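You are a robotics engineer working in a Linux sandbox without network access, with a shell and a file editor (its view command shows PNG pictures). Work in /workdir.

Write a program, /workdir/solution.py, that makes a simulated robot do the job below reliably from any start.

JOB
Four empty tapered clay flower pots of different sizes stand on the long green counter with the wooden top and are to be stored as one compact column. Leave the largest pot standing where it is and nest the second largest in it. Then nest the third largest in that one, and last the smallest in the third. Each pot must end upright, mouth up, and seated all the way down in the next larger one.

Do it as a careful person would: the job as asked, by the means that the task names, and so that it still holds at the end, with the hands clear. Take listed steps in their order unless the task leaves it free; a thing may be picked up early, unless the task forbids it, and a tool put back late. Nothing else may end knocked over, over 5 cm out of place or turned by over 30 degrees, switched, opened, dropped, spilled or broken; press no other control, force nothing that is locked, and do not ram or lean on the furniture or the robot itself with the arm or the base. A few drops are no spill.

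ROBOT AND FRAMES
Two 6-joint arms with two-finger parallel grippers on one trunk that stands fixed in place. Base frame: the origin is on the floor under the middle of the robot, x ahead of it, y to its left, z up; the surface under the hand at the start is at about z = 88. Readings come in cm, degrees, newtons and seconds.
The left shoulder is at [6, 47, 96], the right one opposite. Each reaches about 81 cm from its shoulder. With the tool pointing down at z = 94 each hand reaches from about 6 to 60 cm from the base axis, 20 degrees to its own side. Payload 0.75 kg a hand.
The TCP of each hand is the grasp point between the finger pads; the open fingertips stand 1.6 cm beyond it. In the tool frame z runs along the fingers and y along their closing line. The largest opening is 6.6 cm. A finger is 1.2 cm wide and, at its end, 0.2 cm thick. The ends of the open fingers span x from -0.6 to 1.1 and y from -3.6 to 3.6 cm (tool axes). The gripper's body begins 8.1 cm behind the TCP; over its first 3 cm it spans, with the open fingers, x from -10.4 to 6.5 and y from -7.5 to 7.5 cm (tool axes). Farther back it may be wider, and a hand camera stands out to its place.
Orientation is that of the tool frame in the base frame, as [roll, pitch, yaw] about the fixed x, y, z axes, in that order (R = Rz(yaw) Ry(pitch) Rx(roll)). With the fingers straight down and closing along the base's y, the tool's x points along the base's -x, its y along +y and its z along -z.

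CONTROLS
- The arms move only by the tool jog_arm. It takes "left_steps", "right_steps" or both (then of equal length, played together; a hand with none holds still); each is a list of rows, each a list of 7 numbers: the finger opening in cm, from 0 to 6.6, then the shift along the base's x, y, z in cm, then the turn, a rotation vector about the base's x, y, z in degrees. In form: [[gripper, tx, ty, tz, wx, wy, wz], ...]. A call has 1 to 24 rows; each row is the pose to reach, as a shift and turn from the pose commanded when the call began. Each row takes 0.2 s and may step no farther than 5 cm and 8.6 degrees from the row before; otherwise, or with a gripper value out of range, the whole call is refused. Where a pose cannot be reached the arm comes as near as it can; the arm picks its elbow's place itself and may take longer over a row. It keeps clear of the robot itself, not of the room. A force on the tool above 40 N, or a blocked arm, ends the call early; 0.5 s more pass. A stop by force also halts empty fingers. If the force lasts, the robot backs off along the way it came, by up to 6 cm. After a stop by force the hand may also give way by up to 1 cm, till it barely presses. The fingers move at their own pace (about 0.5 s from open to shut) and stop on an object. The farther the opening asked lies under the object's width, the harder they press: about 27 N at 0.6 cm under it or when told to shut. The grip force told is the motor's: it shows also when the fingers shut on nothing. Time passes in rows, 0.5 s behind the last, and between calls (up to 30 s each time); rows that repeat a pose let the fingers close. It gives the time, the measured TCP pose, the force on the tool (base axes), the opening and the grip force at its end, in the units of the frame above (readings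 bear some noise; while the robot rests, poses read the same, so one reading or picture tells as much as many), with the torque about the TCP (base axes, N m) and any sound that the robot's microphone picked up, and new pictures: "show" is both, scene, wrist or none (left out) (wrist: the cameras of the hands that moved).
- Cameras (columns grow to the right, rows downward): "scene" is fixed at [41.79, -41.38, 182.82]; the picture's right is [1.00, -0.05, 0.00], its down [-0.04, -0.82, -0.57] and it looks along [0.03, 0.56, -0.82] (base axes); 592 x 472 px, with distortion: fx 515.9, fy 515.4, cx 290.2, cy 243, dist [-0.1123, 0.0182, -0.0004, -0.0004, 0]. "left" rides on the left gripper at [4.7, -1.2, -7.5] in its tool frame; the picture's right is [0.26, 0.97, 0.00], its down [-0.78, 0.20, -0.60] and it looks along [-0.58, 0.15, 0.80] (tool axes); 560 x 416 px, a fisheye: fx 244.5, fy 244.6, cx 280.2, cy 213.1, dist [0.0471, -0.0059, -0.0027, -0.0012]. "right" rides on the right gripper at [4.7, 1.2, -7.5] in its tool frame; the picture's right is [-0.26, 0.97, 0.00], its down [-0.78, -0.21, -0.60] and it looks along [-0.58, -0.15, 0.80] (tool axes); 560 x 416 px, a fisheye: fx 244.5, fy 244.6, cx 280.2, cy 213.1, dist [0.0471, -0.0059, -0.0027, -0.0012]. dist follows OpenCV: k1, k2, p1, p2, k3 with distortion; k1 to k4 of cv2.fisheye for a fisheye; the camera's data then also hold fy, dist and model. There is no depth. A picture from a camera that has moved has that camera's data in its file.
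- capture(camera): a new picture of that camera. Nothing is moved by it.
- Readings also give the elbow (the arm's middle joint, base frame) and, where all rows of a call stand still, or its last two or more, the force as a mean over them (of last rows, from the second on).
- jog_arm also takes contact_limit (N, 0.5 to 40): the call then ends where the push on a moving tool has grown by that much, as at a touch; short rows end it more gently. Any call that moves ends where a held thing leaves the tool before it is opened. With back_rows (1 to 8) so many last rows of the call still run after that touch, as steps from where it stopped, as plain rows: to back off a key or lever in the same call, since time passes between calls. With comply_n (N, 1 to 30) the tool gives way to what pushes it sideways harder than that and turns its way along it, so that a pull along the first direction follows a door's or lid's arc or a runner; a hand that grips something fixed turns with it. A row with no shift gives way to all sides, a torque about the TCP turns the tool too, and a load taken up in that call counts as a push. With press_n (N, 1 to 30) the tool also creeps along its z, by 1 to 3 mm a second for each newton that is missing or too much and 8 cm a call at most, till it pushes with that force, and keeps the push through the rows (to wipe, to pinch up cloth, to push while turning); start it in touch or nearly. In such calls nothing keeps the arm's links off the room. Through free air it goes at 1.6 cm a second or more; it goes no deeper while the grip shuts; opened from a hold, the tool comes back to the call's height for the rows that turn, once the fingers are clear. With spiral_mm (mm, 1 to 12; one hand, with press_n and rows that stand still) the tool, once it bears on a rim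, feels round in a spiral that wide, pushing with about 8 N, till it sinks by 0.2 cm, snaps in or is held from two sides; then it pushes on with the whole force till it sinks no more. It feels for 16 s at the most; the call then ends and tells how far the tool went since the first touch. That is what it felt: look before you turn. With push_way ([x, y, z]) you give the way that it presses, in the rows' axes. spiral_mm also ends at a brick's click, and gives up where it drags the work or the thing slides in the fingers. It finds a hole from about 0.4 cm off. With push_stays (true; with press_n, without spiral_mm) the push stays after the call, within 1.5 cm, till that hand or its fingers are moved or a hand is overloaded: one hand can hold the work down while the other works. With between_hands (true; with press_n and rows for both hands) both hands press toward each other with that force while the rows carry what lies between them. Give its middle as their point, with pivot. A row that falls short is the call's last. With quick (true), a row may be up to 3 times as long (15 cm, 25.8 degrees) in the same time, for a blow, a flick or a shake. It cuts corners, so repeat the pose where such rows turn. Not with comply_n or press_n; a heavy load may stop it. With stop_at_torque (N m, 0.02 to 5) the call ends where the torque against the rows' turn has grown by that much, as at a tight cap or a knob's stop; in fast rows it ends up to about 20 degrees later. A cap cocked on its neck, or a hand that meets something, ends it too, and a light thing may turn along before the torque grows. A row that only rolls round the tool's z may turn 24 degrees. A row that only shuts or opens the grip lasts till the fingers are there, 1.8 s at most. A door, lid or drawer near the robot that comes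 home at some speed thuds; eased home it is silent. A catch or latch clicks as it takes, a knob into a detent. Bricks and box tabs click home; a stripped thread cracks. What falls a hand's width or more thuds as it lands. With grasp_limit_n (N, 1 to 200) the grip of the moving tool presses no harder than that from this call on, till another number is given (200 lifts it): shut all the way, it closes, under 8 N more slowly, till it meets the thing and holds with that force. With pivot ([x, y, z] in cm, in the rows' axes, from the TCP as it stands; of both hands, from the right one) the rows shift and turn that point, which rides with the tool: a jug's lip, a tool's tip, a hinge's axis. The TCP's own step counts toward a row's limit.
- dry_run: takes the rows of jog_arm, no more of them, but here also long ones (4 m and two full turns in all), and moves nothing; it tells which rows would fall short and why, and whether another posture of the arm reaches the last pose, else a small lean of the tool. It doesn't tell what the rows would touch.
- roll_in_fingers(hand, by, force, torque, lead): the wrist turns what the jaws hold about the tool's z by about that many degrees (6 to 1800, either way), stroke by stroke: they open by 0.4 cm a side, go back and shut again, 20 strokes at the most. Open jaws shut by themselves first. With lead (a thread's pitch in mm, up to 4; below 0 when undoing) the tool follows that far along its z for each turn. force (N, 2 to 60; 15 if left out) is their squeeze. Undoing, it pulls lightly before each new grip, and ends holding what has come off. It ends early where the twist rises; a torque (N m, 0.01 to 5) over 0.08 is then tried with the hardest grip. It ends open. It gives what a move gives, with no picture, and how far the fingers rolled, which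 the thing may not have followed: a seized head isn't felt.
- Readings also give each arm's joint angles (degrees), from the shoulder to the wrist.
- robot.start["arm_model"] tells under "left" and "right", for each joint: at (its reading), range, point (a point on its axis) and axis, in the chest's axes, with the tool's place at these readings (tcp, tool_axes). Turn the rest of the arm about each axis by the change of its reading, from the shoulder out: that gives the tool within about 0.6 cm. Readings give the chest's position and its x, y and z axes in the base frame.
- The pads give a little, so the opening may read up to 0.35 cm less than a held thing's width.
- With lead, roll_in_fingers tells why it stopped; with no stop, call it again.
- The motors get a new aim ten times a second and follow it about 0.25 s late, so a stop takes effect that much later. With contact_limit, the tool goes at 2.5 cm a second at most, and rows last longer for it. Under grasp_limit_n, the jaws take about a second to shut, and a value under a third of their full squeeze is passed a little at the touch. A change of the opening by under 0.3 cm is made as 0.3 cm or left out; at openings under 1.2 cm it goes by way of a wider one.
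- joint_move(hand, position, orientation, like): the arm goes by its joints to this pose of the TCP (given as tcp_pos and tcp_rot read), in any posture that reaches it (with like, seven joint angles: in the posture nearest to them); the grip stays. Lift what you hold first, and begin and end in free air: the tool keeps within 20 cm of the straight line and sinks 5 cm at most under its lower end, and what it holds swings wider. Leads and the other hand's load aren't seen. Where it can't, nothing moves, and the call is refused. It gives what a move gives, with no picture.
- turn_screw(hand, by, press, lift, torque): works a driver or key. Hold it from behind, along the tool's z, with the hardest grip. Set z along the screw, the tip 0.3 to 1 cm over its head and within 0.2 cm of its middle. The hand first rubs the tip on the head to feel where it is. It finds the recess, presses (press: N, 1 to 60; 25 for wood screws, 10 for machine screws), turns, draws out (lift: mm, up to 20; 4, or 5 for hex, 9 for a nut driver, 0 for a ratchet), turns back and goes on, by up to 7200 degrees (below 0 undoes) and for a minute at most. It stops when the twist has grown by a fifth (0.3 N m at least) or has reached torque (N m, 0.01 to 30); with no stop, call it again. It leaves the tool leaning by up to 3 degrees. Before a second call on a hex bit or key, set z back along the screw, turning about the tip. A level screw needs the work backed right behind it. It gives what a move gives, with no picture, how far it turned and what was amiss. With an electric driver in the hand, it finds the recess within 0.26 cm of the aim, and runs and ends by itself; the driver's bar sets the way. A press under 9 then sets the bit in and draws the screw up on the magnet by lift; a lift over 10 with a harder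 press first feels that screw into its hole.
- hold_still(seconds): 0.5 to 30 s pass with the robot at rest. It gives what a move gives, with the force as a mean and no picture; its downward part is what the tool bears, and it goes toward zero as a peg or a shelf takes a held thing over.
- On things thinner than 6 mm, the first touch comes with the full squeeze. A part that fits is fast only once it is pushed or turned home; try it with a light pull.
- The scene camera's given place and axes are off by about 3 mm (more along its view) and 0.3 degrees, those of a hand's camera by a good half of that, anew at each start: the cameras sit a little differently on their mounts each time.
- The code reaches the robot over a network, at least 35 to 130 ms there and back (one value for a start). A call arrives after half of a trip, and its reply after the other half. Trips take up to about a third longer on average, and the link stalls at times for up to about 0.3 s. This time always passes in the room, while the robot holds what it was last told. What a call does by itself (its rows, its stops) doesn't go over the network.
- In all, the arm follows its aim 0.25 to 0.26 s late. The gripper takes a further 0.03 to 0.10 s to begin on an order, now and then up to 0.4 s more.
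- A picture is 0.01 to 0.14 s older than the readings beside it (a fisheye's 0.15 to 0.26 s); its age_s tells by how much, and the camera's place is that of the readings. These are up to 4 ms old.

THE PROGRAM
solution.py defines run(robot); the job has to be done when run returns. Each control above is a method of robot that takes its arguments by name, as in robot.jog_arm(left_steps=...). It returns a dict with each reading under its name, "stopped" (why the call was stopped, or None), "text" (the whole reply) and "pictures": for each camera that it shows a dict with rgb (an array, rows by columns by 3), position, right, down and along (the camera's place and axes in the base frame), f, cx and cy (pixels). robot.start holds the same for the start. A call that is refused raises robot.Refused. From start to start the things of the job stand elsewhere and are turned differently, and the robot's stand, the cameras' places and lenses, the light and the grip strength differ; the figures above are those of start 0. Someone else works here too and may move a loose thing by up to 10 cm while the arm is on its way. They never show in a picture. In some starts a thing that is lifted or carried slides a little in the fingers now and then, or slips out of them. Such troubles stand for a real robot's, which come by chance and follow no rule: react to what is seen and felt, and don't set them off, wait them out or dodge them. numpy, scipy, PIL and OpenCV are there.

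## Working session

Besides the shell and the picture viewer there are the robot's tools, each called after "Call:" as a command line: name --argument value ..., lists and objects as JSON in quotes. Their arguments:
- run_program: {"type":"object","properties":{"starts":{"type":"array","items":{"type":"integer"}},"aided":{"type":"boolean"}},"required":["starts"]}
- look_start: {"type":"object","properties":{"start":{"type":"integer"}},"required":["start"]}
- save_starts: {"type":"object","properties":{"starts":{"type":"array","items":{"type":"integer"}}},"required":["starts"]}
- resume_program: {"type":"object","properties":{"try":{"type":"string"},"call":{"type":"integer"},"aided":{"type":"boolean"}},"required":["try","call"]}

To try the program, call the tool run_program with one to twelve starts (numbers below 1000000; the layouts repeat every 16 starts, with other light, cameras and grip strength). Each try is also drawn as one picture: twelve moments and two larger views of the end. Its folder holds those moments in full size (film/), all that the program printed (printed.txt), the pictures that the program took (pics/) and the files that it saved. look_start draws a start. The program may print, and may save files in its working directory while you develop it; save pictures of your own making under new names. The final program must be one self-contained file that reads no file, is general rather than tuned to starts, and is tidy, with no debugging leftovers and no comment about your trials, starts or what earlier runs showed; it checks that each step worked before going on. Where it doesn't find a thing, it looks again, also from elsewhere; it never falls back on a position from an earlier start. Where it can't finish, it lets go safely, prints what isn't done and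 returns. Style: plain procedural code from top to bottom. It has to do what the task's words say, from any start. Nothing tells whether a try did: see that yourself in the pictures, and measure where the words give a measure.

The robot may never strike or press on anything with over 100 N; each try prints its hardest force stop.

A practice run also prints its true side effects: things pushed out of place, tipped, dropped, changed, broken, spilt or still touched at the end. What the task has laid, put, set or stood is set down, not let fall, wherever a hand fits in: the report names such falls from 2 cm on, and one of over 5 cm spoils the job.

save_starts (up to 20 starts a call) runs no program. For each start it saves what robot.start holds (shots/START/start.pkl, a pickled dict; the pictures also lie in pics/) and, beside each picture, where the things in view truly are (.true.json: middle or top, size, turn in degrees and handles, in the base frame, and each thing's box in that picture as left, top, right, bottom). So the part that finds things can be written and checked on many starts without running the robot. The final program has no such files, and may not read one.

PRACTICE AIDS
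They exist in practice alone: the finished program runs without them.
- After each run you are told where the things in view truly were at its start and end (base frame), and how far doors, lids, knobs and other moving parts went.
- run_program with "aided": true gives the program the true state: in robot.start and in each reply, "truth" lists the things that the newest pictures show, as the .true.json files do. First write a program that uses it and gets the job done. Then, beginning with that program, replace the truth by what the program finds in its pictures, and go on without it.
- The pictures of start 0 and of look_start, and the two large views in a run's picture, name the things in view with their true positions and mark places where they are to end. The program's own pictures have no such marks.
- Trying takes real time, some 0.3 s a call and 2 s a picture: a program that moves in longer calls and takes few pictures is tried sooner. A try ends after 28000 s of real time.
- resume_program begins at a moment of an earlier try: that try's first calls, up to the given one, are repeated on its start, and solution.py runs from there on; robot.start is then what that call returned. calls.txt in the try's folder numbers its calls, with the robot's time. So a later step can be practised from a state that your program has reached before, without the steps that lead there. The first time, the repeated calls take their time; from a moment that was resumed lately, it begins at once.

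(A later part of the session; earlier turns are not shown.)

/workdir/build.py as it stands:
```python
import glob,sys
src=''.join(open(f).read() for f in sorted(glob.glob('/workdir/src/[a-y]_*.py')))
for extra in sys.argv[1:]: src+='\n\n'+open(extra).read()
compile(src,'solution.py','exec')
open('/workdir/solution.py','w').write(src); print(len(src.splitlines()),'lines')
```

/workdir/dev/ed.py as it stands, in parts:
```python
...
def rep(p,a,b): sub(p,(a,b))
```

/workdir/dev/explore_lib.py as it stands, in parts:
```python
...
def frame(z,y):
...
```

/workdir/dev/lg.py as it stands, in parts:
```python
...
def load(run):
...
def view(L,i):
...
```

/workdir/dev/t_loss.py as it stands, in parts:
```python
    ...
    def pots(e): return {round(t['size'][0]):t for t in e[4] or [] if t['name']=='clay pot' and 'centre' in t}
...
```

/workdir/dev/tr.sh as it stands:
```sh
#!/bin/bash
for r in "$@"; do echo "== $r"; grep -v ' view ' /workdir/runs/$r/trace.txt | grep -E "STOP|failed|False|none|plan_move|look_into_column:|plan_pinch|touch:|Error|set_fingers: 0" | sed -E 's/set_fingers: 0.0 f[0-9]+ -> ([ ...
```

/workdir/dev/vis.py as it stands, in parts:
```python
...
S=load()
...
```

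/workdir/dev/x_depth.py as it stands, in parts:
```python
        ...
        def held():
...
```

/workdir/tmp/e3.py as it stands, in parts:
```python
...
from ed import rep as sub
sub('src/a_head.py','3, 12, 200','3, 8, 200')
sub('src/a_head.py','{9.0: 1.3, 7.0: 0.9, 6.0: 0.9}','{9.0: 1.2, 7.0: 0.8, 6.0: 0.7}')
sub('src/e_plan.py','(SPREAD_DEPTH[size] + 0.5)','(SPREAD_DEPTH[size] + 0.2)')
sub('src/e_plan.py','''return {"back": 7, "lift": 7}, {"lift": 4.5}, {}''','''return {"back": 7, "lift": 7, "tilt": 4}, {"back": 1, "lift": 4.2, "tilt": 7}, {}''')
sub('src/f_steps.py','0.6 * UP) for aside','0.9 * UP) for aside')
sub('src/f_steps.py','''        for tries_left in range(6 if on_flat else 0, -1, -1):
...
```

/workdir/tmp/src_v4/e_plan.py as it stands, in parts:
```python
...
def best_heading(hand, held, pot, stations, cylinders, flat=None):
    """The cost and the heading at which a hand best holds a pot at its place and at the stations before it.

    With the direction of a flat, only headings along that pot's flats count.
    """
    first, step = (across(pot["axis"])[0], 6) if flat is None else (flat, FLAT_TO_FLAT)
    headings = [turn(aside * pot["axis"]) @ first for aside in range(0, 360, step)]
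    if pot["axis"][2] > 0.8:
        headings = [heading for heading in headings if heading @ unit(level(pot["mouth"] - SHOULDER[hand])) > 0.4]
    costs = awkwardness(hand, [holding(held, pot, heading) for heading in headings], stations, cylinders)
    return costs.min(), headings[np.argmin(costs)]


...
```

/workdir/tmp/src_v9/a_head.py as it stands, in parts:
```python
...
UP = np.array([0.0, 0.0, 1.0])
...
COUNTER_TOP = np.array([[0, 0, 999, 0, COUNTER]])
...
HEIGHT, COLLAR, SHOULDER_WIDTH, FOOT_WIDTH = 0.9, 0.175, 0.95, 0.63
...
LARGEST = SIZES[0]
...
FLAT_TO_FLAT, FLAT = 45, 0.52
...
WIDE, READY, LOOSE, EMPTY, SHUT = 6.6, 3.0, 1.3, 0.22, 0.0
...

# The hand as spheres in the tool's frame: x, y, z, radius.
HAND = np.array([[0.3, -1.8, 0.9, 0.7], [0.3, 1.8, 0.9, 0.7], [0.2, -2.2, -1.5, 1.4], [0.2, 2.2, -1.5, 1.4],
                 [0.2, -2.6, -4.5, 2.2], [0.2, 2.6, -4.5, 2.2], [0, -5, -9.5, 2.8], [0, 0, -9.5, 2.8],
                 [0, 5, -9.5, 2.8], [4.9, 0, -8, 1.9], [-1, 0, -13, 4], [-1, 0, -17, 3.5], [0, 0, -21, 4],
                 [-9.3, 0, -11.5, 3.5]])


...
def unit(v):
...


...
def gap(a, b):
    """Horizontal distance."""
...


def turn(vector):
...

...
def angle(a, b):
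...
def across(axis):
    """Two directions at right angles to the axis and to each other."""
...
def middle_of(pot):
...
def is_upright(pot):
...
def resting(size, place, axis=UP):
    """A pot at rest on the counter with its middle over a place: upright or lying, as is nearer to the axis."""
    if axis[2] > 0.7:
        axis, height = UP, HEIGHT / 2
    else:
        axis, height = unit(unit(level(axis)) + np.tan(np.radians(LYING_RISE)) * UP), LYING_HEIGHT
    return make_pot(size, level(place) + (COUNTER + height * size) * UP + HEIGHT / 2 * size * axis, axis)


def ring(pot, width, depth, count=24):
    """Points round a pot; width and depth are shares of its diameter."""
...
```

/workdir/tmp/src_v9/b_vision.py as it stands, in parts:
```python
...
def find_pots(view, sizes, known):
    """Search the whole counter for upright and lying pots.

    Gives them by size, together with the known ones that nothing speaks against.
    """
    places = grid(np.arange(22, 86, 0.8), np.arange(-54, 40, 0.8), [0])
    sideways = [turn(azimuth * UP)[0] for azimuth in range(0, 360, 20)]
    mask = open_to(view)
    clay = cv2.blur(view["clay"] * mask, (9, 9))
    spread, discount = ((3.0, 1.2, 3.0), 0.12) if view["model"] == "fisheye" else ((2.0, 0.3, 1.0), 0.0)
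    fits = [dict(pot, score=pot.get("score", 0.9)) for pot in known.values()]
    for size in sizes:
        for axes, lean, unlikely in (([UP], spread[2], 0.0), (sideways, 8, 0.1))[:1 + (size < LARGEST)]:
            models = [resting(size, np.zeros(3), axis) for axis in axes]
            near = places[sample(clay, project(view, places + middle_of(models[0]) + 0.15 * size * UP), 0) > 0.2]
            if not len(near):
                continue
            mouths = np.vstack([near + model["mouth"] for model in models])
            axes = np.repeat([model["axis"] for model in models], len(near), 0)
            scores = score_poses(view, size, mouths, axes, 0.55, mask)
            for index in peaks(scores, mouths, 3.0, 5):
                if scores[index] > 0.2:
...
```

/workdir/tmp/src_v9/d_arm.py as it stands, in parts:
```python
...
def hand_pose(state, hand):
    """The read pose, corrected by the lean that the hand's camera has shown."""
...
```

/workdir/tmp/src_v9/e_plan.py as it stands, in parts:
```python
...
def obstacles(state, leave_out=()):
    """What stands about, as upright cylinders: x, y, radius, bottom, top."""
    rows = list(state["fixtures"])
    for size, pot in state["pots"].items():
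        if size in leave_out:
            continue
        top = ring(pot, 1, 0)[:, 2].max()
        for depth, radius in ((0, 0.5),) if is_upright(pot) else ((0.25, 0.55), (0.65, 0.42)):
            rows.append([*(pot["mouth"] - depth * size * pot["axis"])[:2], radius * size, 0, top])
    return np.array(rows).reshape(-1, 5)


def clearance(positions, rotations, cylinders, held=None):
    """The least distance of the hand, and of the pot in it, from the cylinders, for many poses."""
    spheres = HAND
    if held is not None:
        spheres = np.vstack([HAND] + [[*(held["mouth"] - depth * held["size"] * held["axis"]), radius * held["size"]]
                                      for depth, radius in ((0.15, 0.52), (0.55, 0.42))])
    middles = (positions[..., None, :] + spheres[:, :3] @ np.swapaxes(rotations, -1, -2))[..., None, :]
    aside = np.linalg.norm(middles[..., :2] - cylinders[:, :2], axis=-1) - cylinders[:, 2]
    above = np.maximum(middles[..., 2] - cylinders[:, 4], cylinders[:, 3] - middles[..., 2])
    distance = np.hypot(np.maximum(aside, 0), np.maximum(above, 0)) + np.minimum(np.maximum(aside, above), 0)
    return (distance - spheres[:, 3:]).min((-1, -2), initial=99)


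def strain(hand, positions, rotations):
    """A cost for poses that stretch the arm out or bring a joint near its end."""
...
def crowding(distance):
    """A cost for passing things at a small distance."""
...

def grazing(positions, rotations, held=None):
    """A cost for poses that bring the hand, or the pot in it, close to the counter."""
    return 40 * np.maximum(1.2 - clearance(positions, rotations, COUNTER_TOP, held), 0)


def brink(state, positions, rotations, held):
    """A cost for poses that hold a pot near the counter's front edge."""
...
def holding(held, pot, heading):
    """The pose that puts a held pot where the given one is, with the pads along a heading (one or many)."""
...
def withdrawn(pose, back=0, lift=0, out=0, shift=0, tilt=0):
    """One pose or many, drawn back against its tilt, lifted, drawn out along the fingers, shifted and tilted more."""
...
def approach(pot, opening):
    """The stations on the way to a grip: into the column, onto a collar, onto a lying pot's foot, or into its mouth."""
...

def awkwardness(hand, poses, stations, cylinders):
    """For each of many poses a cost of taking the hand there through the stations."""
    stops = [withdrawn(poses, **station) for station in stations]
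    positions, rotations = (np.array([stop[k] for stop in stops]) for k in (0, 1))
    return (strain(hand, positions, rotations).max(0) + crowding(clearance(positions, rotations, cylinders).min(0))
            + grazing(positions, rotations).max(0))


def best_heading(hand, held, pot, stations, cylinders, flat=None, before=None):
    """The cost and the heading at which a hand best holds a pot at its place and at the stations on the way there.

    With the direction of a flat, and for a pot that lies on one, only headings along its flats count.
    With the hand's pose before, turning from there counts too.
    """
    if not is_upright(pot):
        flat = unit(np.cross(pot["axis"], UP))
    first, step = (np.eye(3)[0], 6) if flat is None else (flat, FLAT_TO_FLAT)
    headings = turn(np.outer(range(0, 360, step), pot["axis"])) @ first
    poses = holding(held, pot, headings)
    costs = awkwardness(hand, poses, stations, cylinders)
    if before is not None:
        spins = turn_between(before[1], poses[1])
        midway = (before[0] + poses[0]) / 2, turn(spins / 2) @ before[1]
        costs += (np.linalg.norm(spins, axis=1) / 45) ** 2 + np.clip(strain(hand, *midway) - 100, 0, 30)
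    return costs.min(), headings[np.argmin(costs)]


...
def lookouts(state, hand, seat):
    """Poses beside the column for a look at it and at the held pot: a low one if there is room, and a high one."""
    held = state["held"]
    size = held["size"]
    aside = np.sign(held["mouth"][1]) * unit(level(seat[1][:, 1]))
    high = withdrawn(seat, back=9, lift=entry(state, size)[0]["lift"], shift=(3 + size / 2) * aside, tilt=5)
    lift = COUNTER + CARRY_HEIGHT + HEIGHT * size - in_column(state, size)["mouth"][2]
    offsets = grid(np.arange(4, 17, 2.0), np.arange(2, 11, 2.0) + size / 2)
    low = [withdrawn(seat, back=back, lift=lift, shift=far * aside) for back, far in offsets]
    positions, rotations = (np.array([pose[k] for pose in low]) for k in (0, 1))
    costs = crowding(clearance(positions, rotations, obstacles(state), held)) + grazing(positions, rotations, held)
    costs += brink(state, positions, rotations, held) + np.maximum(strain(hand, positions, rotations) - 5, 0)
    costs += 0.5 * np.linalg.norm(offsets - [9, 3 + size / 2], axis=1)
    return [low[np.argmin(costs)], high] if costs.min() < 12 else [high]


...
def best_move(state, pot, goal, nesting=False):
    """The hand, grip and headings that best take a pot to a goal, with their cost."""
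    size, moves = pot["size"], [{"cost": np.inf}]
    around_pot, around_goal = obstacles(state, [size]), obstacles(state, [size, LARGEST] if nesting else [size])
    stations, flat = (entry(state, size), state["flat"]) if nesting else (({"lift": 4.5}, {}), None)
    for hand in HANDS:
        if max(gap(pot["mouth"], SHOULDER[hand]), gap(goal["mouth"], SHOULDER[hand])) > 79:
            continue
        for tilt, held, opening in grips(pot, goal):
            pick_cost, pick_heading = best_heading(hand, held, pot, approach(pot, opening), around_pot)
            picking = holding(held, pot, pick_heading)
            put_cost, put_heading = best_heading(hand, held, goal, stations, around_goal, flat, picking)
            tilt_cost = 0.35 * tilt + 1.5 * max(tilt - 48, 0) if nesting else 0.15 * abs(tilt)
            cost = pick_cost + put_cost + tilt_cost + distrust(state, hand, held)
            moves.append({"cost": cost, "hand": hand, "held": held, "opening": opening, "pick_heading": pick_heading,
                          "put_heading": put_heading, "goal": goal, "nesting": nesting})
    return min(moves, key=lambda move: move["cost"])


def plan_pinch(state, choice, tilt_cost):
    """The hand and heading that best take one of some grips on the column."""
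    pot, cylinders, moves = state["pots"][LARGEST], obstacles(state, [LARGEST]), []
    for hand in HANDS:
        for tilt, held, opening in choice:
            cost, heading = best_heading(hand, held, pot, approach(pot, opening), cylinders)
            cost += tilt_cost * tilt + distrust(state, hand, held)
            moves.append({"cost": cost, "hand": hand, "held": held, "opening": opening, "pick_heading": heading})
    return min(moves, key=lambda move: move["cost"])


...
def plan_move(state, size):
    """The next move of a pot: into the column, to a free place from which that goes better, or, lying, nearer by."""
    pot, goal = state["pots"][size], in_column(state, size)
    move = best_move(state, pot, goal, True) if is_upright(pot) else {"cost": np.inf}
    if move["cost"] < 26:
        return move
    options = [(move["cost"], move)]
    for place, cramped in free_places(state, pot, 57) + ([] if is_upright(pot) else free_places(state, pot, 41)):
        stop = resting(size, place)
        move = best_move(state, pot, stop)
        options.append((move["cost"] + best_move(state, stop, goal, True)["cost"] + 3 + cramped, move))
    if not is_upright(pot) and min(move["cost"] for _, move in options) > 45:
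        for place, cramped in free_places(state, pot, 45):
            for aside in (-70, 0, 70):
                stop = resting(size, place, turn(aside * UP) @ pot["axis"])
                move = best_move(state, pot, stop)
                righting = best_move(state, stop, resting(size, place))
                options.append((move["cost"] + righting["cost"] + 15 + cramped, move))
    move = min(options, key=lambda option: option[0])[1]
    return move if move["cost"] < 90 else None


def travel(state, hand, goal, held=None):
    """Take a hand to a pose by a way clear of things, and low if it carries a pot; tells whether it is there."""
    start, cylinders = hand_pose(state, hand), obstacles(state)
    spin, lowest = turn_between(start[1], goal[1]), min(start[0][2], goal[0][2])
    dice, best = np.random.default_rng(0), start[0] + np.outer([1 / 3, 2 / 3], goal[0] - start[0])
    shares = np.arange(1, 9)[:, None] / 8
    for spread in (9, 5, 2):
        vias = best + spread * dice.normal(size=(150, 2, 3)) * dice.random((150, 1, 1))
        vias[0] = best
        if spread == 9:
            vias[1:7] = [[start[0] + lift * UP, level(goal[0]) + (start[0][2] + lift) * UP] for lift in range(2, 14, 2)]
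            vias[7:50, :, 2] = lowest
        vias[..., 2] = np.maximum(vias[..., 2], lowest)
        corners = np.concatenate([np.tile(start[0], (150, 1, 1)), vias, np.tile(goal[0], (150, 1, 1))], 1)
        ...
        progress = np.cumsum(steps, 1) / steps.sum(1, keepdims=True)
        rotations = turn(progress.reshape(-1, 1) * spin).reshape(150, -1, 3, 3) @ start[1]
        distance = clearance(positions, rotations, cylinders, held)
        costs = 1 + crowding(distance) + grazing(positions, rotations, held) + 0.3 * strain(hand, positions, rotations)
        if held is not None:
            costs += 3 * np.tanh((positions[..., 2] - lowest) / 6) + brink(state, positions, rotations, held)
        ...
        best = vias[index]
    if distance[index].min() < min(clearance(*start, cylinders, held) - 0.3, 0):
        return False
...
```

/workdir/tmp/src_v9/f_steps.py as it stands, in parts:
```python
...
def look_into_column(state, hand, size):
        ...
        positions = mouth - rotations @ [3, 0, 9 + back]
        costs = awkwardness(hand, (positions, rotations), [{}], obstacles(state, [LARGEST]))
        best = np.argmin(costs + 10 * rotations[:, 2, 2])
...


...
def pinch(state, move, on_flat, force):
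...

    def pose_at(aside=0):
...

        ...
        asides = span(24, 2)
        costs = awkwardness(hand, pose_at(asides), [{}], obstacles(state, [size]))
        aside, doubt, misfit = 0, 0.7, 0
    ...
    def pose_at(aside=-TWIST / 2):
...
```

```bash
cd /workdir && python - <<'E'
import sys; sys.path.insert(0,'dev')
from ed import rep
f='src/e_plan.py'
rep(f,'''def clearance(positions, rotations, cylinders, held=None):
    """The least distance of the hand, and of the pot in it, from the cylinders, for many poses."""
    spheres = HAND
    if held is not None:
        spheres = np.vstack([HAND] + [[*(held["mouth"] - depth * held["size"] * held["axis"]), radius * held["size"]]
                                      for depth, radius in ((0.15, 0.52), (0.55, 0.42))])
    middles''','''def hand_shape(opening, held=None):
    """The hand, and the pot in it, as spheres in the tool's frame."""
    finger = FINGER_SPHERES + [0, max(opening, READY) / 2, 0, 0]
    pot = [[*(held["mouth"] - depth * held["size"] * held["axis"]), radius * held["size"]]
           for depth, radius in ((0.15, 0.52), (0.55, 0.42)) if held]
    return np.vstack([finger, finger * [1, -1, 1, 1], BODY_SPHERES, *pot])


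def clearance(positions, rotations, cylinders, spheres):
    """The least distance of a hand's spheres from the cylinders, for many poses."""
    middles''')
rep(f,'''def grazing(positions, rotations, held=None):
    """A cost for poses that bring the hand, or the pot in it, close to the counter."""
    return 40 * np.maximum(1.2 - clearance(positions, rotations, COUNTER_TOP, held), 0)''','''def grazing(positions, rotations, spheres):
    """A cost for poses that bring a hand's spheres close to the counter."""
    return 40 * np.maximum(1.2 - clearance(positions, rotations, COUNTER_TOP, spheres), 0)''')
rep(f,'''def awkwardness(hand, poses, stations, cylinders):
    """For each of many poses a cost of taking the hand there through the stations."""
    stops = [withdrawn(poses, **station) for station in stations]
    positions, rotations = (np.array([stop[k] for stop in stops]) for k in (0, 1))
    return (strain(hand, positions, rotations).max(0) + crowding(clearance(positions, rotations, cylinders).min(0))
            + grazing(positions, rotations).max(0))


def best_heading(hand, held, pot, stations, cylinders, flat=None, before=None):''','''def awkwardness(hand, opening, poses, stations, cylinders):
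    """For each of many poses a cost of taking the hand there through the stations."""
    stops, spheres = [withdrawn(poses, **station) for station in stations], hand_shape(opening)
    positions, rotations = (np.array([stop[k] for stop in stops]) for k in (0, 1))
    return (strain(hand, positions, rotations).max(0) + grazing(positions, rotations, spheres).max(0)
            + crowding(clearance(positions, rotations, cylinders, spheres).min(0)))


def best_heading(hand, opening, held, pot, stations, cylinders, flat=None, before=None):''')
rep(f,"costs = awkwardness(hand, poses, stations, cylinders)","costs = awkwardness(hand, opening, poses, stations, cylinders)")
rep(f,'''    costs = crowding(clearance(positions, rotations, obstacles(state), held)) + grazing(positions, rotations, held)
    costs += brink(state, positions, rotations, held) + np.maximum(strain(hand, positions, rotations) - 5, 0)
''','''    costs = crowding(clearance(positions, rotations, obstacles(state), spheres)) + grazing(positions, rotations, spheres)
    costs += brink(state, positions, rotations, held) + np.maximum(strain(hand, positions, rotations) - 5, 0)
''')
rep(f,'''    held = state["held"]
    size = held["size"]
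''','''    held = state["held"]
    size, spheres = held["size"], hand_shape(SHUT, held)
''')
rep(f,'''best_heading(hand, held, pot, approach(pot, opening), around_pot)
''','''best_heading(hand, opening, held, pot, approach(pot, opening), around_pot)
            if pick_cost > HOPELESS:
                continue
''')
rep(f,"best_heading(hand, held, goal, stations,","best_heading(hand, opening, held, goal, stations,")
rep(f,"best_heading(hand, held, pot, approach(pot, opening), cylinders)","best_heading(hand, opening, held, pot, approach(pot, opening), cylinders)")
rep(f,'return move if move["cost"] < 90 else None','return move if move["cost"] < HOPELESS else None')
rep(f,'''    start, cylinders = hand_pose(state, hand), obstacles(state)
''','''    start, cylinders = hand_pose(state, hand), obstacles(state)
    spheres = hand_shape(state["reading"][hand + "_opening"], held)
''')
rep(f,'''        distance = clearance(positions, rotations, cylinders, held)
        costs = 1 + crowding(distance) + grazing(positions, rotations, held) + 0.3 * strain(hand, positions, rotations)
''','''        distance = clearance(positions, rotations, cylinders, spheres)
        costs = 1 + crowding(distance) + grazing(positions, rotations, spheres) + 0.3 * strain(hand, positions, rotations)
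''')
rep(f,"clearance(*start, cylinders, held)","clearance(*start, cylinders, spheres)")
f='src/f_steps.py'
rep(f,"awkwardness(hand, (positions, rotations), [{}]","awkwardness(hand, READY, (positions, rotations), [{}]")
rep(f,"awkwardness(hand, pose_at(asides), [{}]",'awkwardness(hand, move["opening"], pose_at(asides), [{}]')
f='src/a_head.py'
rep(f,'''# The hand as spheres in the tool's frame: x, y, z, radius.
HAND = np.array([[0.3, -1.8, 0.9, 0.7], [0.3, 1.8, 0.9, 0.7], [0.2, -2.2, -1.5, 1.4], [0.2, 2.2, -1.5, 1.4],
                 [0.2, -2.6, -4.5, 2.2], [0.2, 2.6, -4.5, 2.2], [0, -5, -9.5, 2.8], [0, 0, -9.5, 2.8],
                 [0, 5, -9.5, 2.8], [4.9, 0, -8, 1.9], [-1, 0, -13, 4], [-1, 0, -17, 3.5], [0, 0, -21, 4],
                 [-9.3, 0, -11.5, 3.5]])
''','''# The hand as spheres in the tool's frame: x, y (for a finger, beyond half the opening), z, radius.
FINGER_SPHERES = np.array([[0.3, 0.3, 0.9, 0.7], [0.2, 0.7, -1.5, 1.4], [0.2, 1.1, -4.5, 2.2]])
BODY_SPHERES = np.array([[0, -5, -9.5, 2.8], [0, 0, -9.5, 2.8], [0, 5, -9.5, 2.8], [4.9, 0, -8, 1.9], [-1, 0, -13, 4],
                         [-1, 0, -17, 3.5], [0, 0, -21, 4], [-9.3, 0, -11.5, 3.5]])

# A move whose cost is higher than this is not tried.
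HOPELESS = 90
''')
E
cat > dev/t_cover2.py <<'E'
import os; os.environ['OMP_NUM_THREADS']=os.environ['OPENBLAS_NUM_THREADS']='1'
from vis import S; import numpy as np,sys,time,pickle
from multiprocessing import Pool
LAY=[(58.9,3.8,30,75,-15),(50.3,-6,25,69,-30),(53.8,-7.7,30,75,-30),(48.1,-1.5,25,69,-20),(52.5,.2,30,74,-25),(54.9,.4,30,75,-15),(59.2,-5.1,30,75,-25),(50.7,-10.3,30,75,-30),(46.6,-5,25,69,-30),(54,6.4,25,70,-10),(60,5.7,35,80,-10),(52.9,2.9,30,74,-14),(45,6.1,25,70,-20),(48.3,-14.5,25,69,-38),(48,-4.6,25,70,-21),(45.5,-12.3,25,69,-30)]
INV='inv' in sys.argv
def case(k):
    d=np.random.default_rng(k); x,y,front,mx,my=LAY[k%16]; size=[6.,7.,9.][k%3]
    while True:
        r=d.uniform(4.5+.5*size,19); a=d.uniform(75,285); p=np.array([x,y,0])+r*S.turn(a*S.UP)[:,0]
        if p[0]>front+4: break
    az=d.uniform(0,360); pot=S.resting(size,p,-S.UP if INV else S.turn(az*S.UP)[:,0])
    rims={11.:0,9.:-.92,7.:-2.17}
    return {'pots':{11.:S.resting(11.,np.array([x,y,0.])),size:pot},'flat':S.turn(d.uniform(0,45)*S.UP)[:,0],'front':front,'failed':[],'rims':{s:h for s,h in rims.items() if s>size},'fixtures':np.vstack([S.MILL+[mx,my,0,0,0],[mx+3,my-3,4,0,97]])},size,f'{k:3d} D{size:.0f} at {p[:2].round()} r{r:.0f} a{a:.0f} az{az:.0f}'
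def job(k):
    st,size,txt=case(k); t=time.time(); cs=[]
    for n in range(6):
        m=S.plan_move(st,size)
        if m is None: return False,cs,txt+' NONE',time.time()-t
        cs.append(m['cost']); txt+=f" | {m['hand'][0]} {'foot' if m['opening']>5 else 'push' if m['opening']<1 else 'coll'} t{S.angle(S.UP,-m['held']['axis']):.0f} c{m['cost']:.0f}"
        if S.is_upright(m['goal']): return True,cs,txt,time.time()-t
        st['pots'][size]=m['goal']
    return False,cs,txt+' LOOP',time.time()-t
if __name__=='__main__':
    N=int(sys.argv[1]); R=Pool(2).map(job,range(N),1)
    for r in R:
        if 'all' in sys.argv or not r[0] or max(r[1])>55: print(r[2])
    ok=[r for r in R if r[0]]
    print('ok',len(ok),'of',N,'hard',sum(max(r[1])>55 for r in ok),'moves',np.bincount([len(r[1]) for r in ok]),'time',np.mean([r[3] for r in R]).round(1))
E
cd dev && time python t_cover2.py 64
```

```text
ok 64 of 64 hard 0 moves [ 0 47 17] time 2.9
real	1m33.795s
user	2m47.825s
sys	0m14.292s
```

```bash
cd /workdir/dev && python t_cover2.py 24 all; cat > ../tmp/q.py <<'E'
import sys; sys.path.insert(0,'/workdir/dev')
from t_cover2 import *
for az in (-100,-111,-120,-126,-135):
    st,_,_=case(27); st['pots'][6.]=S.resting(6.,np.array([51.8,10.7,0]),S.turn(az*S.UP)[:,0]); st['pots'][11.]=S.resting(11.,np.array([52.2,2.9,0]))
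    m=S.plan_move(st,6.)
    if m is None: print(az,None); continue
    p=S.holding(m['held'],st['pots'][6.],m['pick_heading']); print(az,m['hand'],m['opening'],round(m['cost']),p[1][:,1].round(2),p[1][:,2].round(2),m['goal'])
E
python ../tmp/q.py
```

```text
  0 D6 at [49. 15.] r15 a132 az15 | l coll t66 c17
  1 D7 at [ 51. -20.] r14 a275 az52 | r foot t90 c14 | l coll t12 c7
  2 D9 at [45.  0.] r12 a138 az293 | r coll t48 c26
  3 D6 at [43.  5.] r8 a125 az288 | l foot t95 c15 | r coll t18 c10
  4 D7 at [34. -1.] r18 a182 az351 | r coll t54 c21
  5 D9 at [ 48. -15.] r17 a245 az186 | r coll t30 c11
  6 D6 at [48.  2.] r14 a147 az133 | l coll t36 c13
  7 D7 at [ 49. -25.] r15 a263 az279 | r coll t18 c9
  8 D9 at [ 49. -17.] r12 a282 az115 | r coll t60 c29
  9 D6 at [42. 19.] r18 a135 az217 | l coll t12 c6
 10 D7 at [51. 22.] r19 a119 az298 | l foot t90 c17 | l coll t12 c7
 11 D9 at [43.  3.] r10 a180 az217 | l coll t24 c9
 12 D6 at [46. -4.] r10 a274 az68 | r foot t95 c17 | l coll t24 c10
 13 D7 at [ 44. -31.] r18 a255 az292 | r coll t12 c6
 14 D9 at [33.  4.] r17 a151 az253 | r coll t36 c10
 15 D6 at [ 39. -26.] r15 a246 az124 | r coll t18 c7
 16 D7 at [45.  7.] r14 a165 az34 | l coll t48 c13
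 17 D9 at [45. 11.] r17 a109 az201 | r coll t12 c8
 18 D6 at [ 45. -16.] r12 a226 az101 | r coll t48 c17
 19 D7 at [ 48. -14.] r13 a269 az99 | r foot t90 c18 | r coll t12 c7
 20 D9 at [41.  2.] r12 a172 az44 | l coll t18 c9
 21 D6 at [40. -6.] r16 a202 az256 | r coll t30 c12
 22 D7 at [54.  6.] r12 a117 az32 | r foot t130 c31 | r coll t36 c10
 23 D9 at [ 37. -18.] r16 a210 az46 | l coll t54 c20
ok 24 of 24 hard 0 moves [ 0 18  6] time 3.0
-100 left 6.6 21 [ 0.98 -0.17 -0.  ] [-0.12 -0.67 -0.74] {'size': 6.0, 'mouth': array([38.54226354,  3.40404753, 90.98438696]), 'axis': array([-0.16953202, -0.96146388,  0.21643961])}
-111 left 6.6 88 [ 0.71 -0.11  0.69] [ 0.61 -0.4  -0.69] {'size': 6.0, 'mouth': array([40.05534236,  9.53908272, 90.98438696]), 'axis': array([-0.3498732 , -0.91145084,  0.21643961])}
-120 left 6.6 89 [ 0.69 -0.22  0.69] [ 0.54 -0.49 -0.69] {'size': 6.0, 'mouth': array([39.68200039,  9.71715771, 90.98438696]), 'axis': array([-0.488148  , -0.84549714,  0.21643961])}
-126 None
-135 left 3.0 81 [-0.15 -0.15 -0.98] [ 0.95  0.24 -0.19] {'size': 6.0, 'mouth': array([41. , 12. , 93.4]), 'axis': array([0., 0., 1.])}
```

```bash
cd /workdir && sed -i 's/r=d.uniform(4.5+.5\*size,19)/r=d.uniform(4.5+.5*size,RMAX)/; s/^INV=/RMAX=11 if "near" in sys.argv else 19\nINV=/' dev/t_cover2.py && cd dev && time python t_cover2.py 144 near; cd .. && python - <<'E'
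import sys; sys.path.insert(0,'dev')
from ed import rep
f='src/e_plan.py'
rep(f,'''    With the direction of a flat, and for a pot that lies on one, only headings along its flats count.
    With the hand's pose before, turning from there counts too.
    """
    if not is_upright(pot):
        flat = unit(np.cross(pot["axis"], UP))
    first, step = (np.eye(3)[0], 6) if flat is None else (flat, FLAT_TO_FLAT)
''','''    With the direction of a flat, only headings along the flats count.
    With the hand's pose before, turning from there counts too.
    """
    first, step = (np.cross(*across(pot["axis"])[:1], pot["axis"]), 6) if flat is None else (flat, FLAT_TO_FLAT)
''')
rep(f,'(np.cross(*across(pot["axis"])[:1], pot["axis"]), 6)','(across(pot["axis"])[0], 6)')
E
python tmp/q.py
```

```text
 22 D7 at [55.  3.] r9 a117 az32 | l coll t60 c60
 43 D7 at [54. 13.] r10 a84 az7 | l foot t90 c84 | r coll t18 c9
 58 D7 at [58. -3.] r9 a260 az88 | r foot t140 c63 | l coll t12 c9
 75 D6 at [50. 11.] r8 a107 az239 | l coll t30 c71
 80 D9 at [61. 14.] r10 a79 az13 | l foot t90 c67 | r coll t24 c10
118 D7 at [ 60. -16.] r11 a272 az100 | r foot t90 c74 | l coll t36 c10
126 D6 at [ 48. -12.] r8 a273 az24 NONE
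141 D6 at [ 51. -24.] r10 a284 az1 NONE
ok 142 of 144 hard 6 moves [ 0 97 45] time 3.2
-100 left 6.6 20 [ 0.96 -0.12  0.24] [ 0.2  -0.25 -0.95] {'size': 6.0, 'mouth': array([38.40404753, 11.54226354, 90.98438696]), 'axis': array([-0.96146388, -0.16953202,  0.21643961])}
-111 left 6.6 19 [ 0.93 -0.31  0.2 ] [ 0.06 -0.43 -0.9 ] {'size': 6.0, 'mouth': array([40.05534236,  9.53908272, 90.98438696]), 'axis': array([-0.3498732 , -0.91145084,  0.21643961])}
-120 left 6.6 24 [ 0.87 -0.45  0.2 ] [-0.01 -0.43 -0.9 ] {'size': 6.0, 'mouth': array([39.68200039,  9.71715771, 90.98438696]), 'axis': array([-0.488148  , -0.84549714,  0.21643961])}
-126 left 6.6 32 [ 0.81 -0.5   0.3 ] [ 0.08 -0.42 -0.91] {'size': 6.0, 'mouth': array([39.45059853,  9.86743183, 90.98438696]), 'axis': array([-0.57385239, -0.78984006,  0.21643961])}
-135 left 6.6 38 [ 0.72 -0.63  0.3 ] [ 0.01 -0.42 -0.91] {'size': 6.0, 'mouth': array([39.13606708, 10.13606708, 90.98438696]), 'axis': array([-0.69034553, -0.69034553,  0.21643961])}
real	3m53.550s
user	7m7.928s
sys	0m33.942s
```

```bash
cd /workdir && python - <<'E'
import sys; sys.path.insert(0,'dev')
from ed import rep
f='src/a_head.py'
rep(f,'''    """A pot at rest on the counter with its middle over a place: upright or lying, as is nearer to the axis."""
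    if axis[2] > 0.7:
        axis, height = UP, HEIGHT / 2
''','''    """A pot on the counter with its middle over a place: upright, lying or upside down, as is nearest to the axis."""
    if abs(axis[2]) > 0.7:
        axis, height = np.sign(axis[2]) * UP, HEIGHT / 2
''')
f='src/e_plan.py'
rep(f,'top = ring(pot, 1, 0)[:, 2].max()','top = max(ring(pot, 1, 0)[:, 2].max(), ring(pot, FOOT_WIDTH, HEIGHT)[:, 2].max())')
rep(f,'''            for aside in (-70, 0, 70):
                stop = resting(size, place, turn(aside * UP) @ pot["axis"])
                move = best_move(state, pot, stop)
                righting''','''            for azimuth in range(0, 360, 45):
                stop = resting(size, place, turn(azimuth * UP)[0])
                move = best_move(state, pot, stop)
                righting''')
E
cd dev && time python t_cover2.py 24 inv all
```

```text
  0 D6 at [49. 15.] r15 a132 az15 | l foot t135 c29 | l coll t18 c8
  1 D7 at [ 51. -20.] r14 a275 az52 | r foot t135 c29 | r coll t12 c6
  2 D9 at [45.  0.] r12 a138 az293 | r foot t120 c27 | r coll t18 c7
  3 D6 at [43.  5.] r8 a125 az288 | l foot t135 c29 | l coll t12 c6
  4 D7 at [34. -1.] r18 a182 az351 | l foot t130 c27 | l coll t12 c7
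  5 D9 at [ 48. -15.] r17 a245 az186 | r foot t120 c26 | r coll t12 c6
  6 D6 at [48.  2.] r14 a147 az133 | r foot t135 c30 | r coll t18 c8
  7 D7 at [ 49. -25.] r15 a263 az279 | r foot t130 c27 | r coll t18 c8
  8 D9 at [ 49. -17.] r12 a282 az115 | r foot t120 c26 | r coll t12 c6
  9 D6 at [42. 19.] r18 a135 az217 | l foot t135 c27 | l coll t12 c6
 10 D7 at [51. 22.] r19 a119 az298 | l foot t130 c27 | l coll t12 c7
 11 D9 at [43.  3.] r10 a180 az217 | l foot t120 c26 | l coll t18 c7
 12 D6 at [46. -4.] r10 a274 az68 | r foot t135 c31 | r coll t18 c7
 13 D7 at [ 44. -31.] r18 a255 az292 | r foot t130 c32 | l coll t18 c8
 14 D9 at [33.  4.] r17 a151 az253 | r foot t120 c26 | r coll t12 c7
 15 D6 at [ 39. -26.] r15 a246 az124 | r foot t135 c33 | l coll t18 c8
 16 D7 at [45.  7.] r14 a165 az34 | l foot t130 c27 | l coll t18 c8
 17 D9 at [45. 11.] r17 a109 az201 | l foot t120 c25 | r coll t12 c8
 18 D6 at [ 45. -16.] r12 a226 az101 | r foot t135 c30 | r coll t18 c7
 19 D7 at [ 48. -14.] r13 a269 az99 | r foot t130 c28 | r coll t12 c6
 20 D9 at [41.  2.] r12 a172 az44 | l foot t120 c26 | l coll t12 c6
 21 D6 at [40. -6.] r16 a202 az256 | l foot t135 c29 | l coll t18 c7
 22 D7 at [54.  6.] r12 a117 az32 | l foot t130 c31 | r coll t12 c10
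 23 D9 at [ 37. -18.] r16 a210 az46 | l foot t120 c25 | l coll t24 c9
ok 24 of 24 hard 0 moves [ 0  0 24] time 14.5
real	2m55.905s
user	5m8.370s
sys	0m38.301s
```

```bash
cd /workdir && python - <<'E'
import sys; sys.path.insert(0,'dev')
from ed import rep
f='src/b_vision.py'
rep(f,'"""Search the whole counter for upright and lying pots.','"""Search the whole counter for pots that stand, lie or are upside down.')
rep(f,'''        for axes, lean, unlikely in (([UP], spread[2], 0.0), (sideways, 8, 0.1))[:1 + (size < LARGEST)]:
''','''        stances = ([UP], spread[2], 0.0), (sideways, 8, 0.1), ([-UP], spread[2], 0.1)
        for axes, lean, unlikely in stances[:1 if size == LARGEST else 3]:
''')
E
cat > dev/t_find2.py <<'E'
import os; os.environ['OMP_NUM_THREADS']=os.environ['OPENBLAS_NUM_THREADS']='1'
import sys,glob,numpy as np
from multiprocessing import Pool
import lg; from vis import S
def job(run):
    L=lg.load(run); out=[]; P={}
    for i,e in enumerate(L):
        if e[0]!='view': continue
        now={round(t['size'][0]):t for t in e[4] or [] if t['name']=='clay pot' and 'centre' in t}; P.update(now)
        if 'search' not in e[5]: continue
        v=lg.view(L,i); col=np.array(P[11]['centre']) if 11 in P else None
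        sizes=[D for D in S.SIZES if D==11 or round(D) not in P or col is None or S.gap(np.array(P[round(D)]['centre']),col)>1.5]
        F=S.find_pots(v,sizes,{}); txt=''; bad=0;miss=0;good=0
        for D in sizes:
            t=P.get(round(D)); f=F.get(D)
            if f is None:
                if t is not None and round(D) in now: miss+=1; txt+=f" miss{D:.0f}t{t['tilt']}"
                continue
            tilt=S.angle(f['axis'],S.UP)
            if t is None: continue
            d=S.gap(S.middle_of(f),np.array(t['centre']))
            if d>4 or abs(tilt-t['tilt'])>30: bad+=1; txt+=f" BAD{D:.0f} t{tilt:.0f}/{t['tilt']} d{d:.0f} s{f['score']:.2f}"
            else:
                good+=1
                if t['tilt']>100: txt+=f" inv{D:.0f} d{d:.1f} s{f['score']:.2f}"
        out.append((good,bad,miss,f"{run} {i} {v['model'] or 'scene'}{txt}" if 'BAD' in txt or 'inv' in txt or 't180' in txt else ''))
    return out
if __name__=='__main__':
    runs=sorted(f.split('/')[-2] for a in sys.argv[1:] for f in glob.glob(f'/workdir/runs/{a}*/log.pkl'))
    R=sum(Pool(2).map(job,runs,1),[])
    for r in R:
        if r[3]: print(r[3])
    print('views',len(R),'good/bad/miss',np.sum([r[:3] for r in R],0))
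E
cd dev && time python t_find2.py 032 036 038 041; grep -n -E "find_pots|plan_move|STOP|None|none" ../runs/036_start48/trace.txt | tail -14 | cut -c1-150
```

```text
036_start48 197 radial inv7 d0.7 s1.14
036_start48 207 radial inv7 d0.7 s1.08
036_start48 246 radial inv7 d0.7 s1.04
036_start48 256 radial inv7 d0.7 s1.09
036_start48 264 radial inv7 d0.7 s1.07
036_start48 283 radial inv7 d0.7 s1.10
views 68 good/bad/miss [214   0  16]
159:#138 find_pots: 6:[43.3 -11.1]1.27 11:[58.0 4.0]1.11 7L-97:[64.3 17.7]0.78
160:#138 plan_move: 7.0 left t90 s-0 o6.6 c33 h-20>-167 nest False goal [33.0 13.3 91.5]
164:#142 find_pots: 6:[43.3 -11.1]1.27 11:[59.0 3.3]0.90
169:#144 find_pots: 6:[43.3 -11.1]1.27 11:[58.1 4.0]1.09 7L-99:[64.3 17.8]0.94
170:#144 plan_move: 7.0 left t90 s-0 o6.6 c39 h-22>-169 nest False goal [33.0 13.4 91.5]
174:#147 find_pots: 6:[43.3 -11.1]1.27 11:[59.0 3.3]0.90
179:#149 find_pots: 6:[43.3 -11.1]1.27 11:[58.1 4.0]1.11 7L-99:[64.3 17.8]0.90
180:#149 plan_move: 7.0 left t105 s-0 o6.6 c43 h-21>-169 nest False goal [33.0 13.4 91.5]
184:#152 find_pots: 6:[43.3 -11.1]1.27 11:[59.0 3.3]0.90 7L-39:[64.3 16.2]0.82
188:#153 plan_move: 7.0 left t120 s-0 o6.6 c27 h-39>31 nest False goal [38.6 15.6 91.5]
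194:#158 find_pots: 6:[43.3 -11.1]1.27 11:[59.0 3.3]0.90
199:#160 find_pots: 6:[43.3 -11.1]1.30 11:[58.1 4.0]1.08 7L-99:[64.3 17.8]0.87
200:#160 plan_move: 7.0 left t90 s-0 o6.6 c45 h-21>-169 nest False goal [33.0 13.4 91.5]
204:#163 find_pots: 6:[43.3 -11.1]1.27 11:[59.0 3.3]0.90 7L-25:[64.3 17.1]0.72
real	0m24.676s
user	0m45.526s
sys	0m2.508s
```

```bash
cd /workdir && python build.py dev/x_resume.py dev/x_debug.py && grep -E "STOP|view" runs/036_start48/trace.txt | awk '{n=substr($1,2)+0} n>=97&&n<=140' | cut -c1-110 | head -16
```

```text
1443 lines
#98 view 172 hand_view<check<lower_into_column tcp [55.9 12.8 107.2] open 0.37  11:[58.5 3.5 92.9]t0y109 9:[58
#99 STOP stopped in row 4 (left hand): the held thing left the tool; the commanded pose is now the measured on
#100 view 177 hand_view<check<lower_into_column tcp [55.6 9.2 107.7] open 0.0  11:[58.5 3.5 92.9]t0y109 9:[58.
#105 view 184 hand_view<look_into_column<settle tcp [54.8 6.4 105.8] open 3.01  11:[58.5 3.5 92.9]t0y109 9:[58
#107 view 189 hand_view<look_into_column<settle tcp [54.2 7.3 108.1] open 3.01  11:[58.5 3.5 92.9]t0y109 9:[58
#109 view 194 hand_view<look_into_column<settle tcp [56.2 5.4 104.1] open 3.01  11:[58.5 3.5 92.9]t0y109 9:[58
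#110 view 197 scene_view<search<nest   11:[58.5 3.5 92.9]t0y109 9:[58.5 3.5 92.9]t0y154 7:[64.7 17.0 91.2]t180
#114 view 203 hand_view<close_in<pinch tcp [58.0 21.3 99.0] open 6.6  11:[58.5 3.5 92.9]t0y109 9:[58.5 3.5 92.
#116 view 207 scene_view<search<nest   11:[58.5 3.5 92.9]t0y109 9:[58.5 3.5 92.9]t0y154 7:[64.7 17.0 91.2]t180
#119 view 211 hand_view<close_in<pinch tcp [58.4 23.6 98.8] open 6.6  11:[58.5 3.5 92.9]t0y109 9:[58.5 3.5 92.
#124 view 220 hand_view<close_in<pinch tcp [58.7 20.9 100.0] open 6.6  11:[58.5 3.5 92.9]t0y109 9:[58.5 3.5 92
#128 view 227 hand_view<close_in<pinch tcp [58.8 18.9 100.3] open 6.6  11:[58.5 3.5 92.9]t0y109 9:[58.5 3.5 92
#132 view 234 hand_view<close_in<pinch tcp [56.6 16.6 96.7] open 6.6  11:[58.5 3.5 92.9]t0y109 9:[58.5 3.5 92.
#136 view 242 hand_view<close_in<pinch tcp [59.4 17.8 93.5] open 6.6  11:[58.5 3.5 92.9]t0y109 9:[58.5 3.5 92.
#138 view 246 scene_view<search<nest   11:[58.5 3.5 92.9]t0y109 9:[58.5 3.5 92.9]t0y154 7:[64.7 17.0 91.2]t180
```

Call:
resume_program --try "039_start91" --call 115 --aided true

```text
start 91: the program ran to its end; ended at 357 s after 104 calls; force stops 0; side effects: none; picture: runs/042_start91/film.png
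truly, at the start (base frame, cm): clay pot middle [34.3, 8.6, 92.0], turned 1.0 degrees; clay pot middle [55.6, -20.2, 91.1], turned 134.0 degrees; clay pot top [34.3, 8.6, 88.5], turned 1.0 degrees; clay pot middle [35.7, -8.3, 90.7], turned 39.0 degrees; clay pot top [55.6, -20.2, 88.5], turned 134.0 degrees; batter jug middle [41.9, 54.8, 93.0], turned 30.0 degrees; clay pot middle [52.9, 2.9, 92.9], turned 11.0 degrees; coffee mill crank middle [70.5, -18.8, 109.5], turned to 0.0 degrees (shut 0.0, open 360.0)
truly, at the end (base frame, cm): clay pot middle [52.3, 2.7, 92.9], turned -1.0 degrees; clay pot top [52.3, 2.7, 88.5], turned -1.0 degrees; clay pot middle [52.3, 2.7, 92.6], turned 134.0 degrees; clay pot top [52.3, 2.7, 89.4], turned -1.0 degrees; clay pot middle [52.3, 2.7, 94.0], turned 134.0 degrees; clay pot top [52.3, 2.7, 89.9], turned 134.0 degrees; batter jug middle [41.9, 54.8, 93.0], turned 30.0 degrees; slice of bread middle [37.4, -63.0, 88.7]; kettle lid middle [60.1, -53.5, 109.5], turned to -0.0 degrees (shut 0.0, open 82.0); kettle switch middle [50.3, -58.7, 91.8], turned to 0.0 degrees (shut 0.0, open 14.0); kettle middle [60.0, -56.3, 99.4], turned -90.0 degrees; kettle base middle [60.0, -53.2, 89.1], turned -90.0 degrees; slice of bread middle [37.4, -78.0, 88.7]
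truly, parts that move: coffee mill crank turns from 0 (shut) to 360 (open) degrees: 0 at the start, 0 to 0 on the way, 0 at the end; kettle lid turns from 0 (shut) to 82 (open) degrees: -0 at the start, -0 to -0 on the way, -0 at the end; kettle switch turns from 0 (shut) to 14 (open) degrees: 0 at the start, 0 to 0 on the way, 0 at the end; Bougies drawer slides from 0 (shut) to 409 (open) mm: 0 at the start, 0 to 0 on the way, 0 at the end; Bouchons drawer slides from 0 (shut) to 409 (open) mm: 0 at the start, 0 to 0 on the way, 0 at the end; Serviettes drawer slides from 0 (shut) to 409 (open) mm: 0 at the start, 0 to 0 on the way, 0 at the end; Moules drawer slides from 0 (shut) to 409 (open) mm: 0 at the start, 0 to 0 on the way, 0 at the end
```

```bash
cd /workdir && dev/tr.sh 042_start91; cat > dev/rs.py <<'E'
E
rm dev/rs.py
```

```text
== 042_start91
#9 plan_move: 6.0 left t110 s-0 o6.6 c22 h-69>-19 nest False goal [43.1 -5.9 91.0]
w4.46@-117 
#37 touch: miss [0.3 -0.1 0.8] F [7 -13 5] set_down
#40 plan_move: 6.0 right t18 s1 o3.0 c8 h41>42 nest False goal [41.3 -4.0 93.4]
w0.76@-8 
#65 touch: miss [-0.0 -0.0 0.3] F [0 3 -1] set_down
#67 plan_move: 6.0 left t33 s1 o3.0 c13 h-24>-27 nest True goal [52.2 2.9 96.4]
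w0.51@-24 
#86 sight: False
#95 touch: miss [0.1 -0.2 -0.3] F [3 -4 -1] lower_into_column
#101 look_into_column: 6.0 0.90 true [0.0 0.0 -1.2] col [52.3 2.7]y-1 t0 dyaw 0
```

Call:
resume_program --try "036_start48" --call 109 --aided true

```text
start 48: the program ran to its end; ended at 384 s after 55 calls; force stops 0; side effects: clay pot tipped; picture: runs/043_start48/film.png
truly, at the start (base frame, cm): clay pot middle [38.8, 6.1, 92.0], turned 137.0 degrees; clay pot middle [67.5, -15.3, 91.1], turned -100.0 degrees; clay pot top [38.8, 6.1, 88.5], turned 137.0 degrees; clay pot middle [43.6, -11.6, 90.7], turned -49.0 degrees; clay pot top [67.5, -15.3, 88.5], turned -100.0 degrees; clay pot middle [58.9, 3.8, 92.9], turned 113.0 degrees; coffee mill crank middle [70.6, -18.8, 109.5], turned to 0.0 degrees (shut 0.0, open 360.0)
truly, at the end (base frame, cm): clay pot middle [58.5, 3.5, 92.9], turned 154.0 degrees; clay pot top [58.5, 3.5, 88.5], turned 109.0 degrees; clay pot middle [64.7, 17.0, 91.2], turned -9.0 degrees; clay pot top [58.5, 3.5, 89.4], turned 154.0 degrees; clay pot middle [43.6, -11.6, 90.7], turned -49.0 degrees; clay pot top [64.7, 17.0, 93.8], turned -9.0 degrees; slice of bread middle [37.4, -63.0, 88.7]; kettle lid middle [60.1, -53.5, 109.5], turned to -0.0 degrees (shut 0.0, open 82.0); kettle switch middle [50.4, -58.7, 91.8], turned to 0.0 degrees (shut 0.0, open 14.0); kettle middle [60.0, -56.3, 99.4], turned -90.0 degrees; kettle base middle [60.0, -53.2, 89.1], turned -90.0 degrees; slice of bread middle [37.4, -78.0, 88.7]
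truly, parts that move: coffee mill crank turns from 0 (shut) to 360 (open) degrees: 0 at the start, 0 to 0 on the way, 0 at the end; kettle lid turns from 0 (shut) to 82 (open) degrees: -0 at the start, -0 to -0 on the way, -0 at the end; Bougies drawer slides from 0 (shut) to 409 (open) mm: 0 at the start, 0 to 0 on the way, 0 at the end; kettle switch turns from 0 (shut) to 14 (open) degrees: 0 at the start, 0 to 0 on the way, 0 at the end; Bouchons drawer slides from 0 (shut) to 409 (open) mm: 0 at the start, 0 to 0 on the way, 0 at the end; Moules drawer slides from 0 (shut) to 409 (open) mm: 0 at the start, 0 to 0 on the way, 0 at the end
NOT DONE 7.0
```

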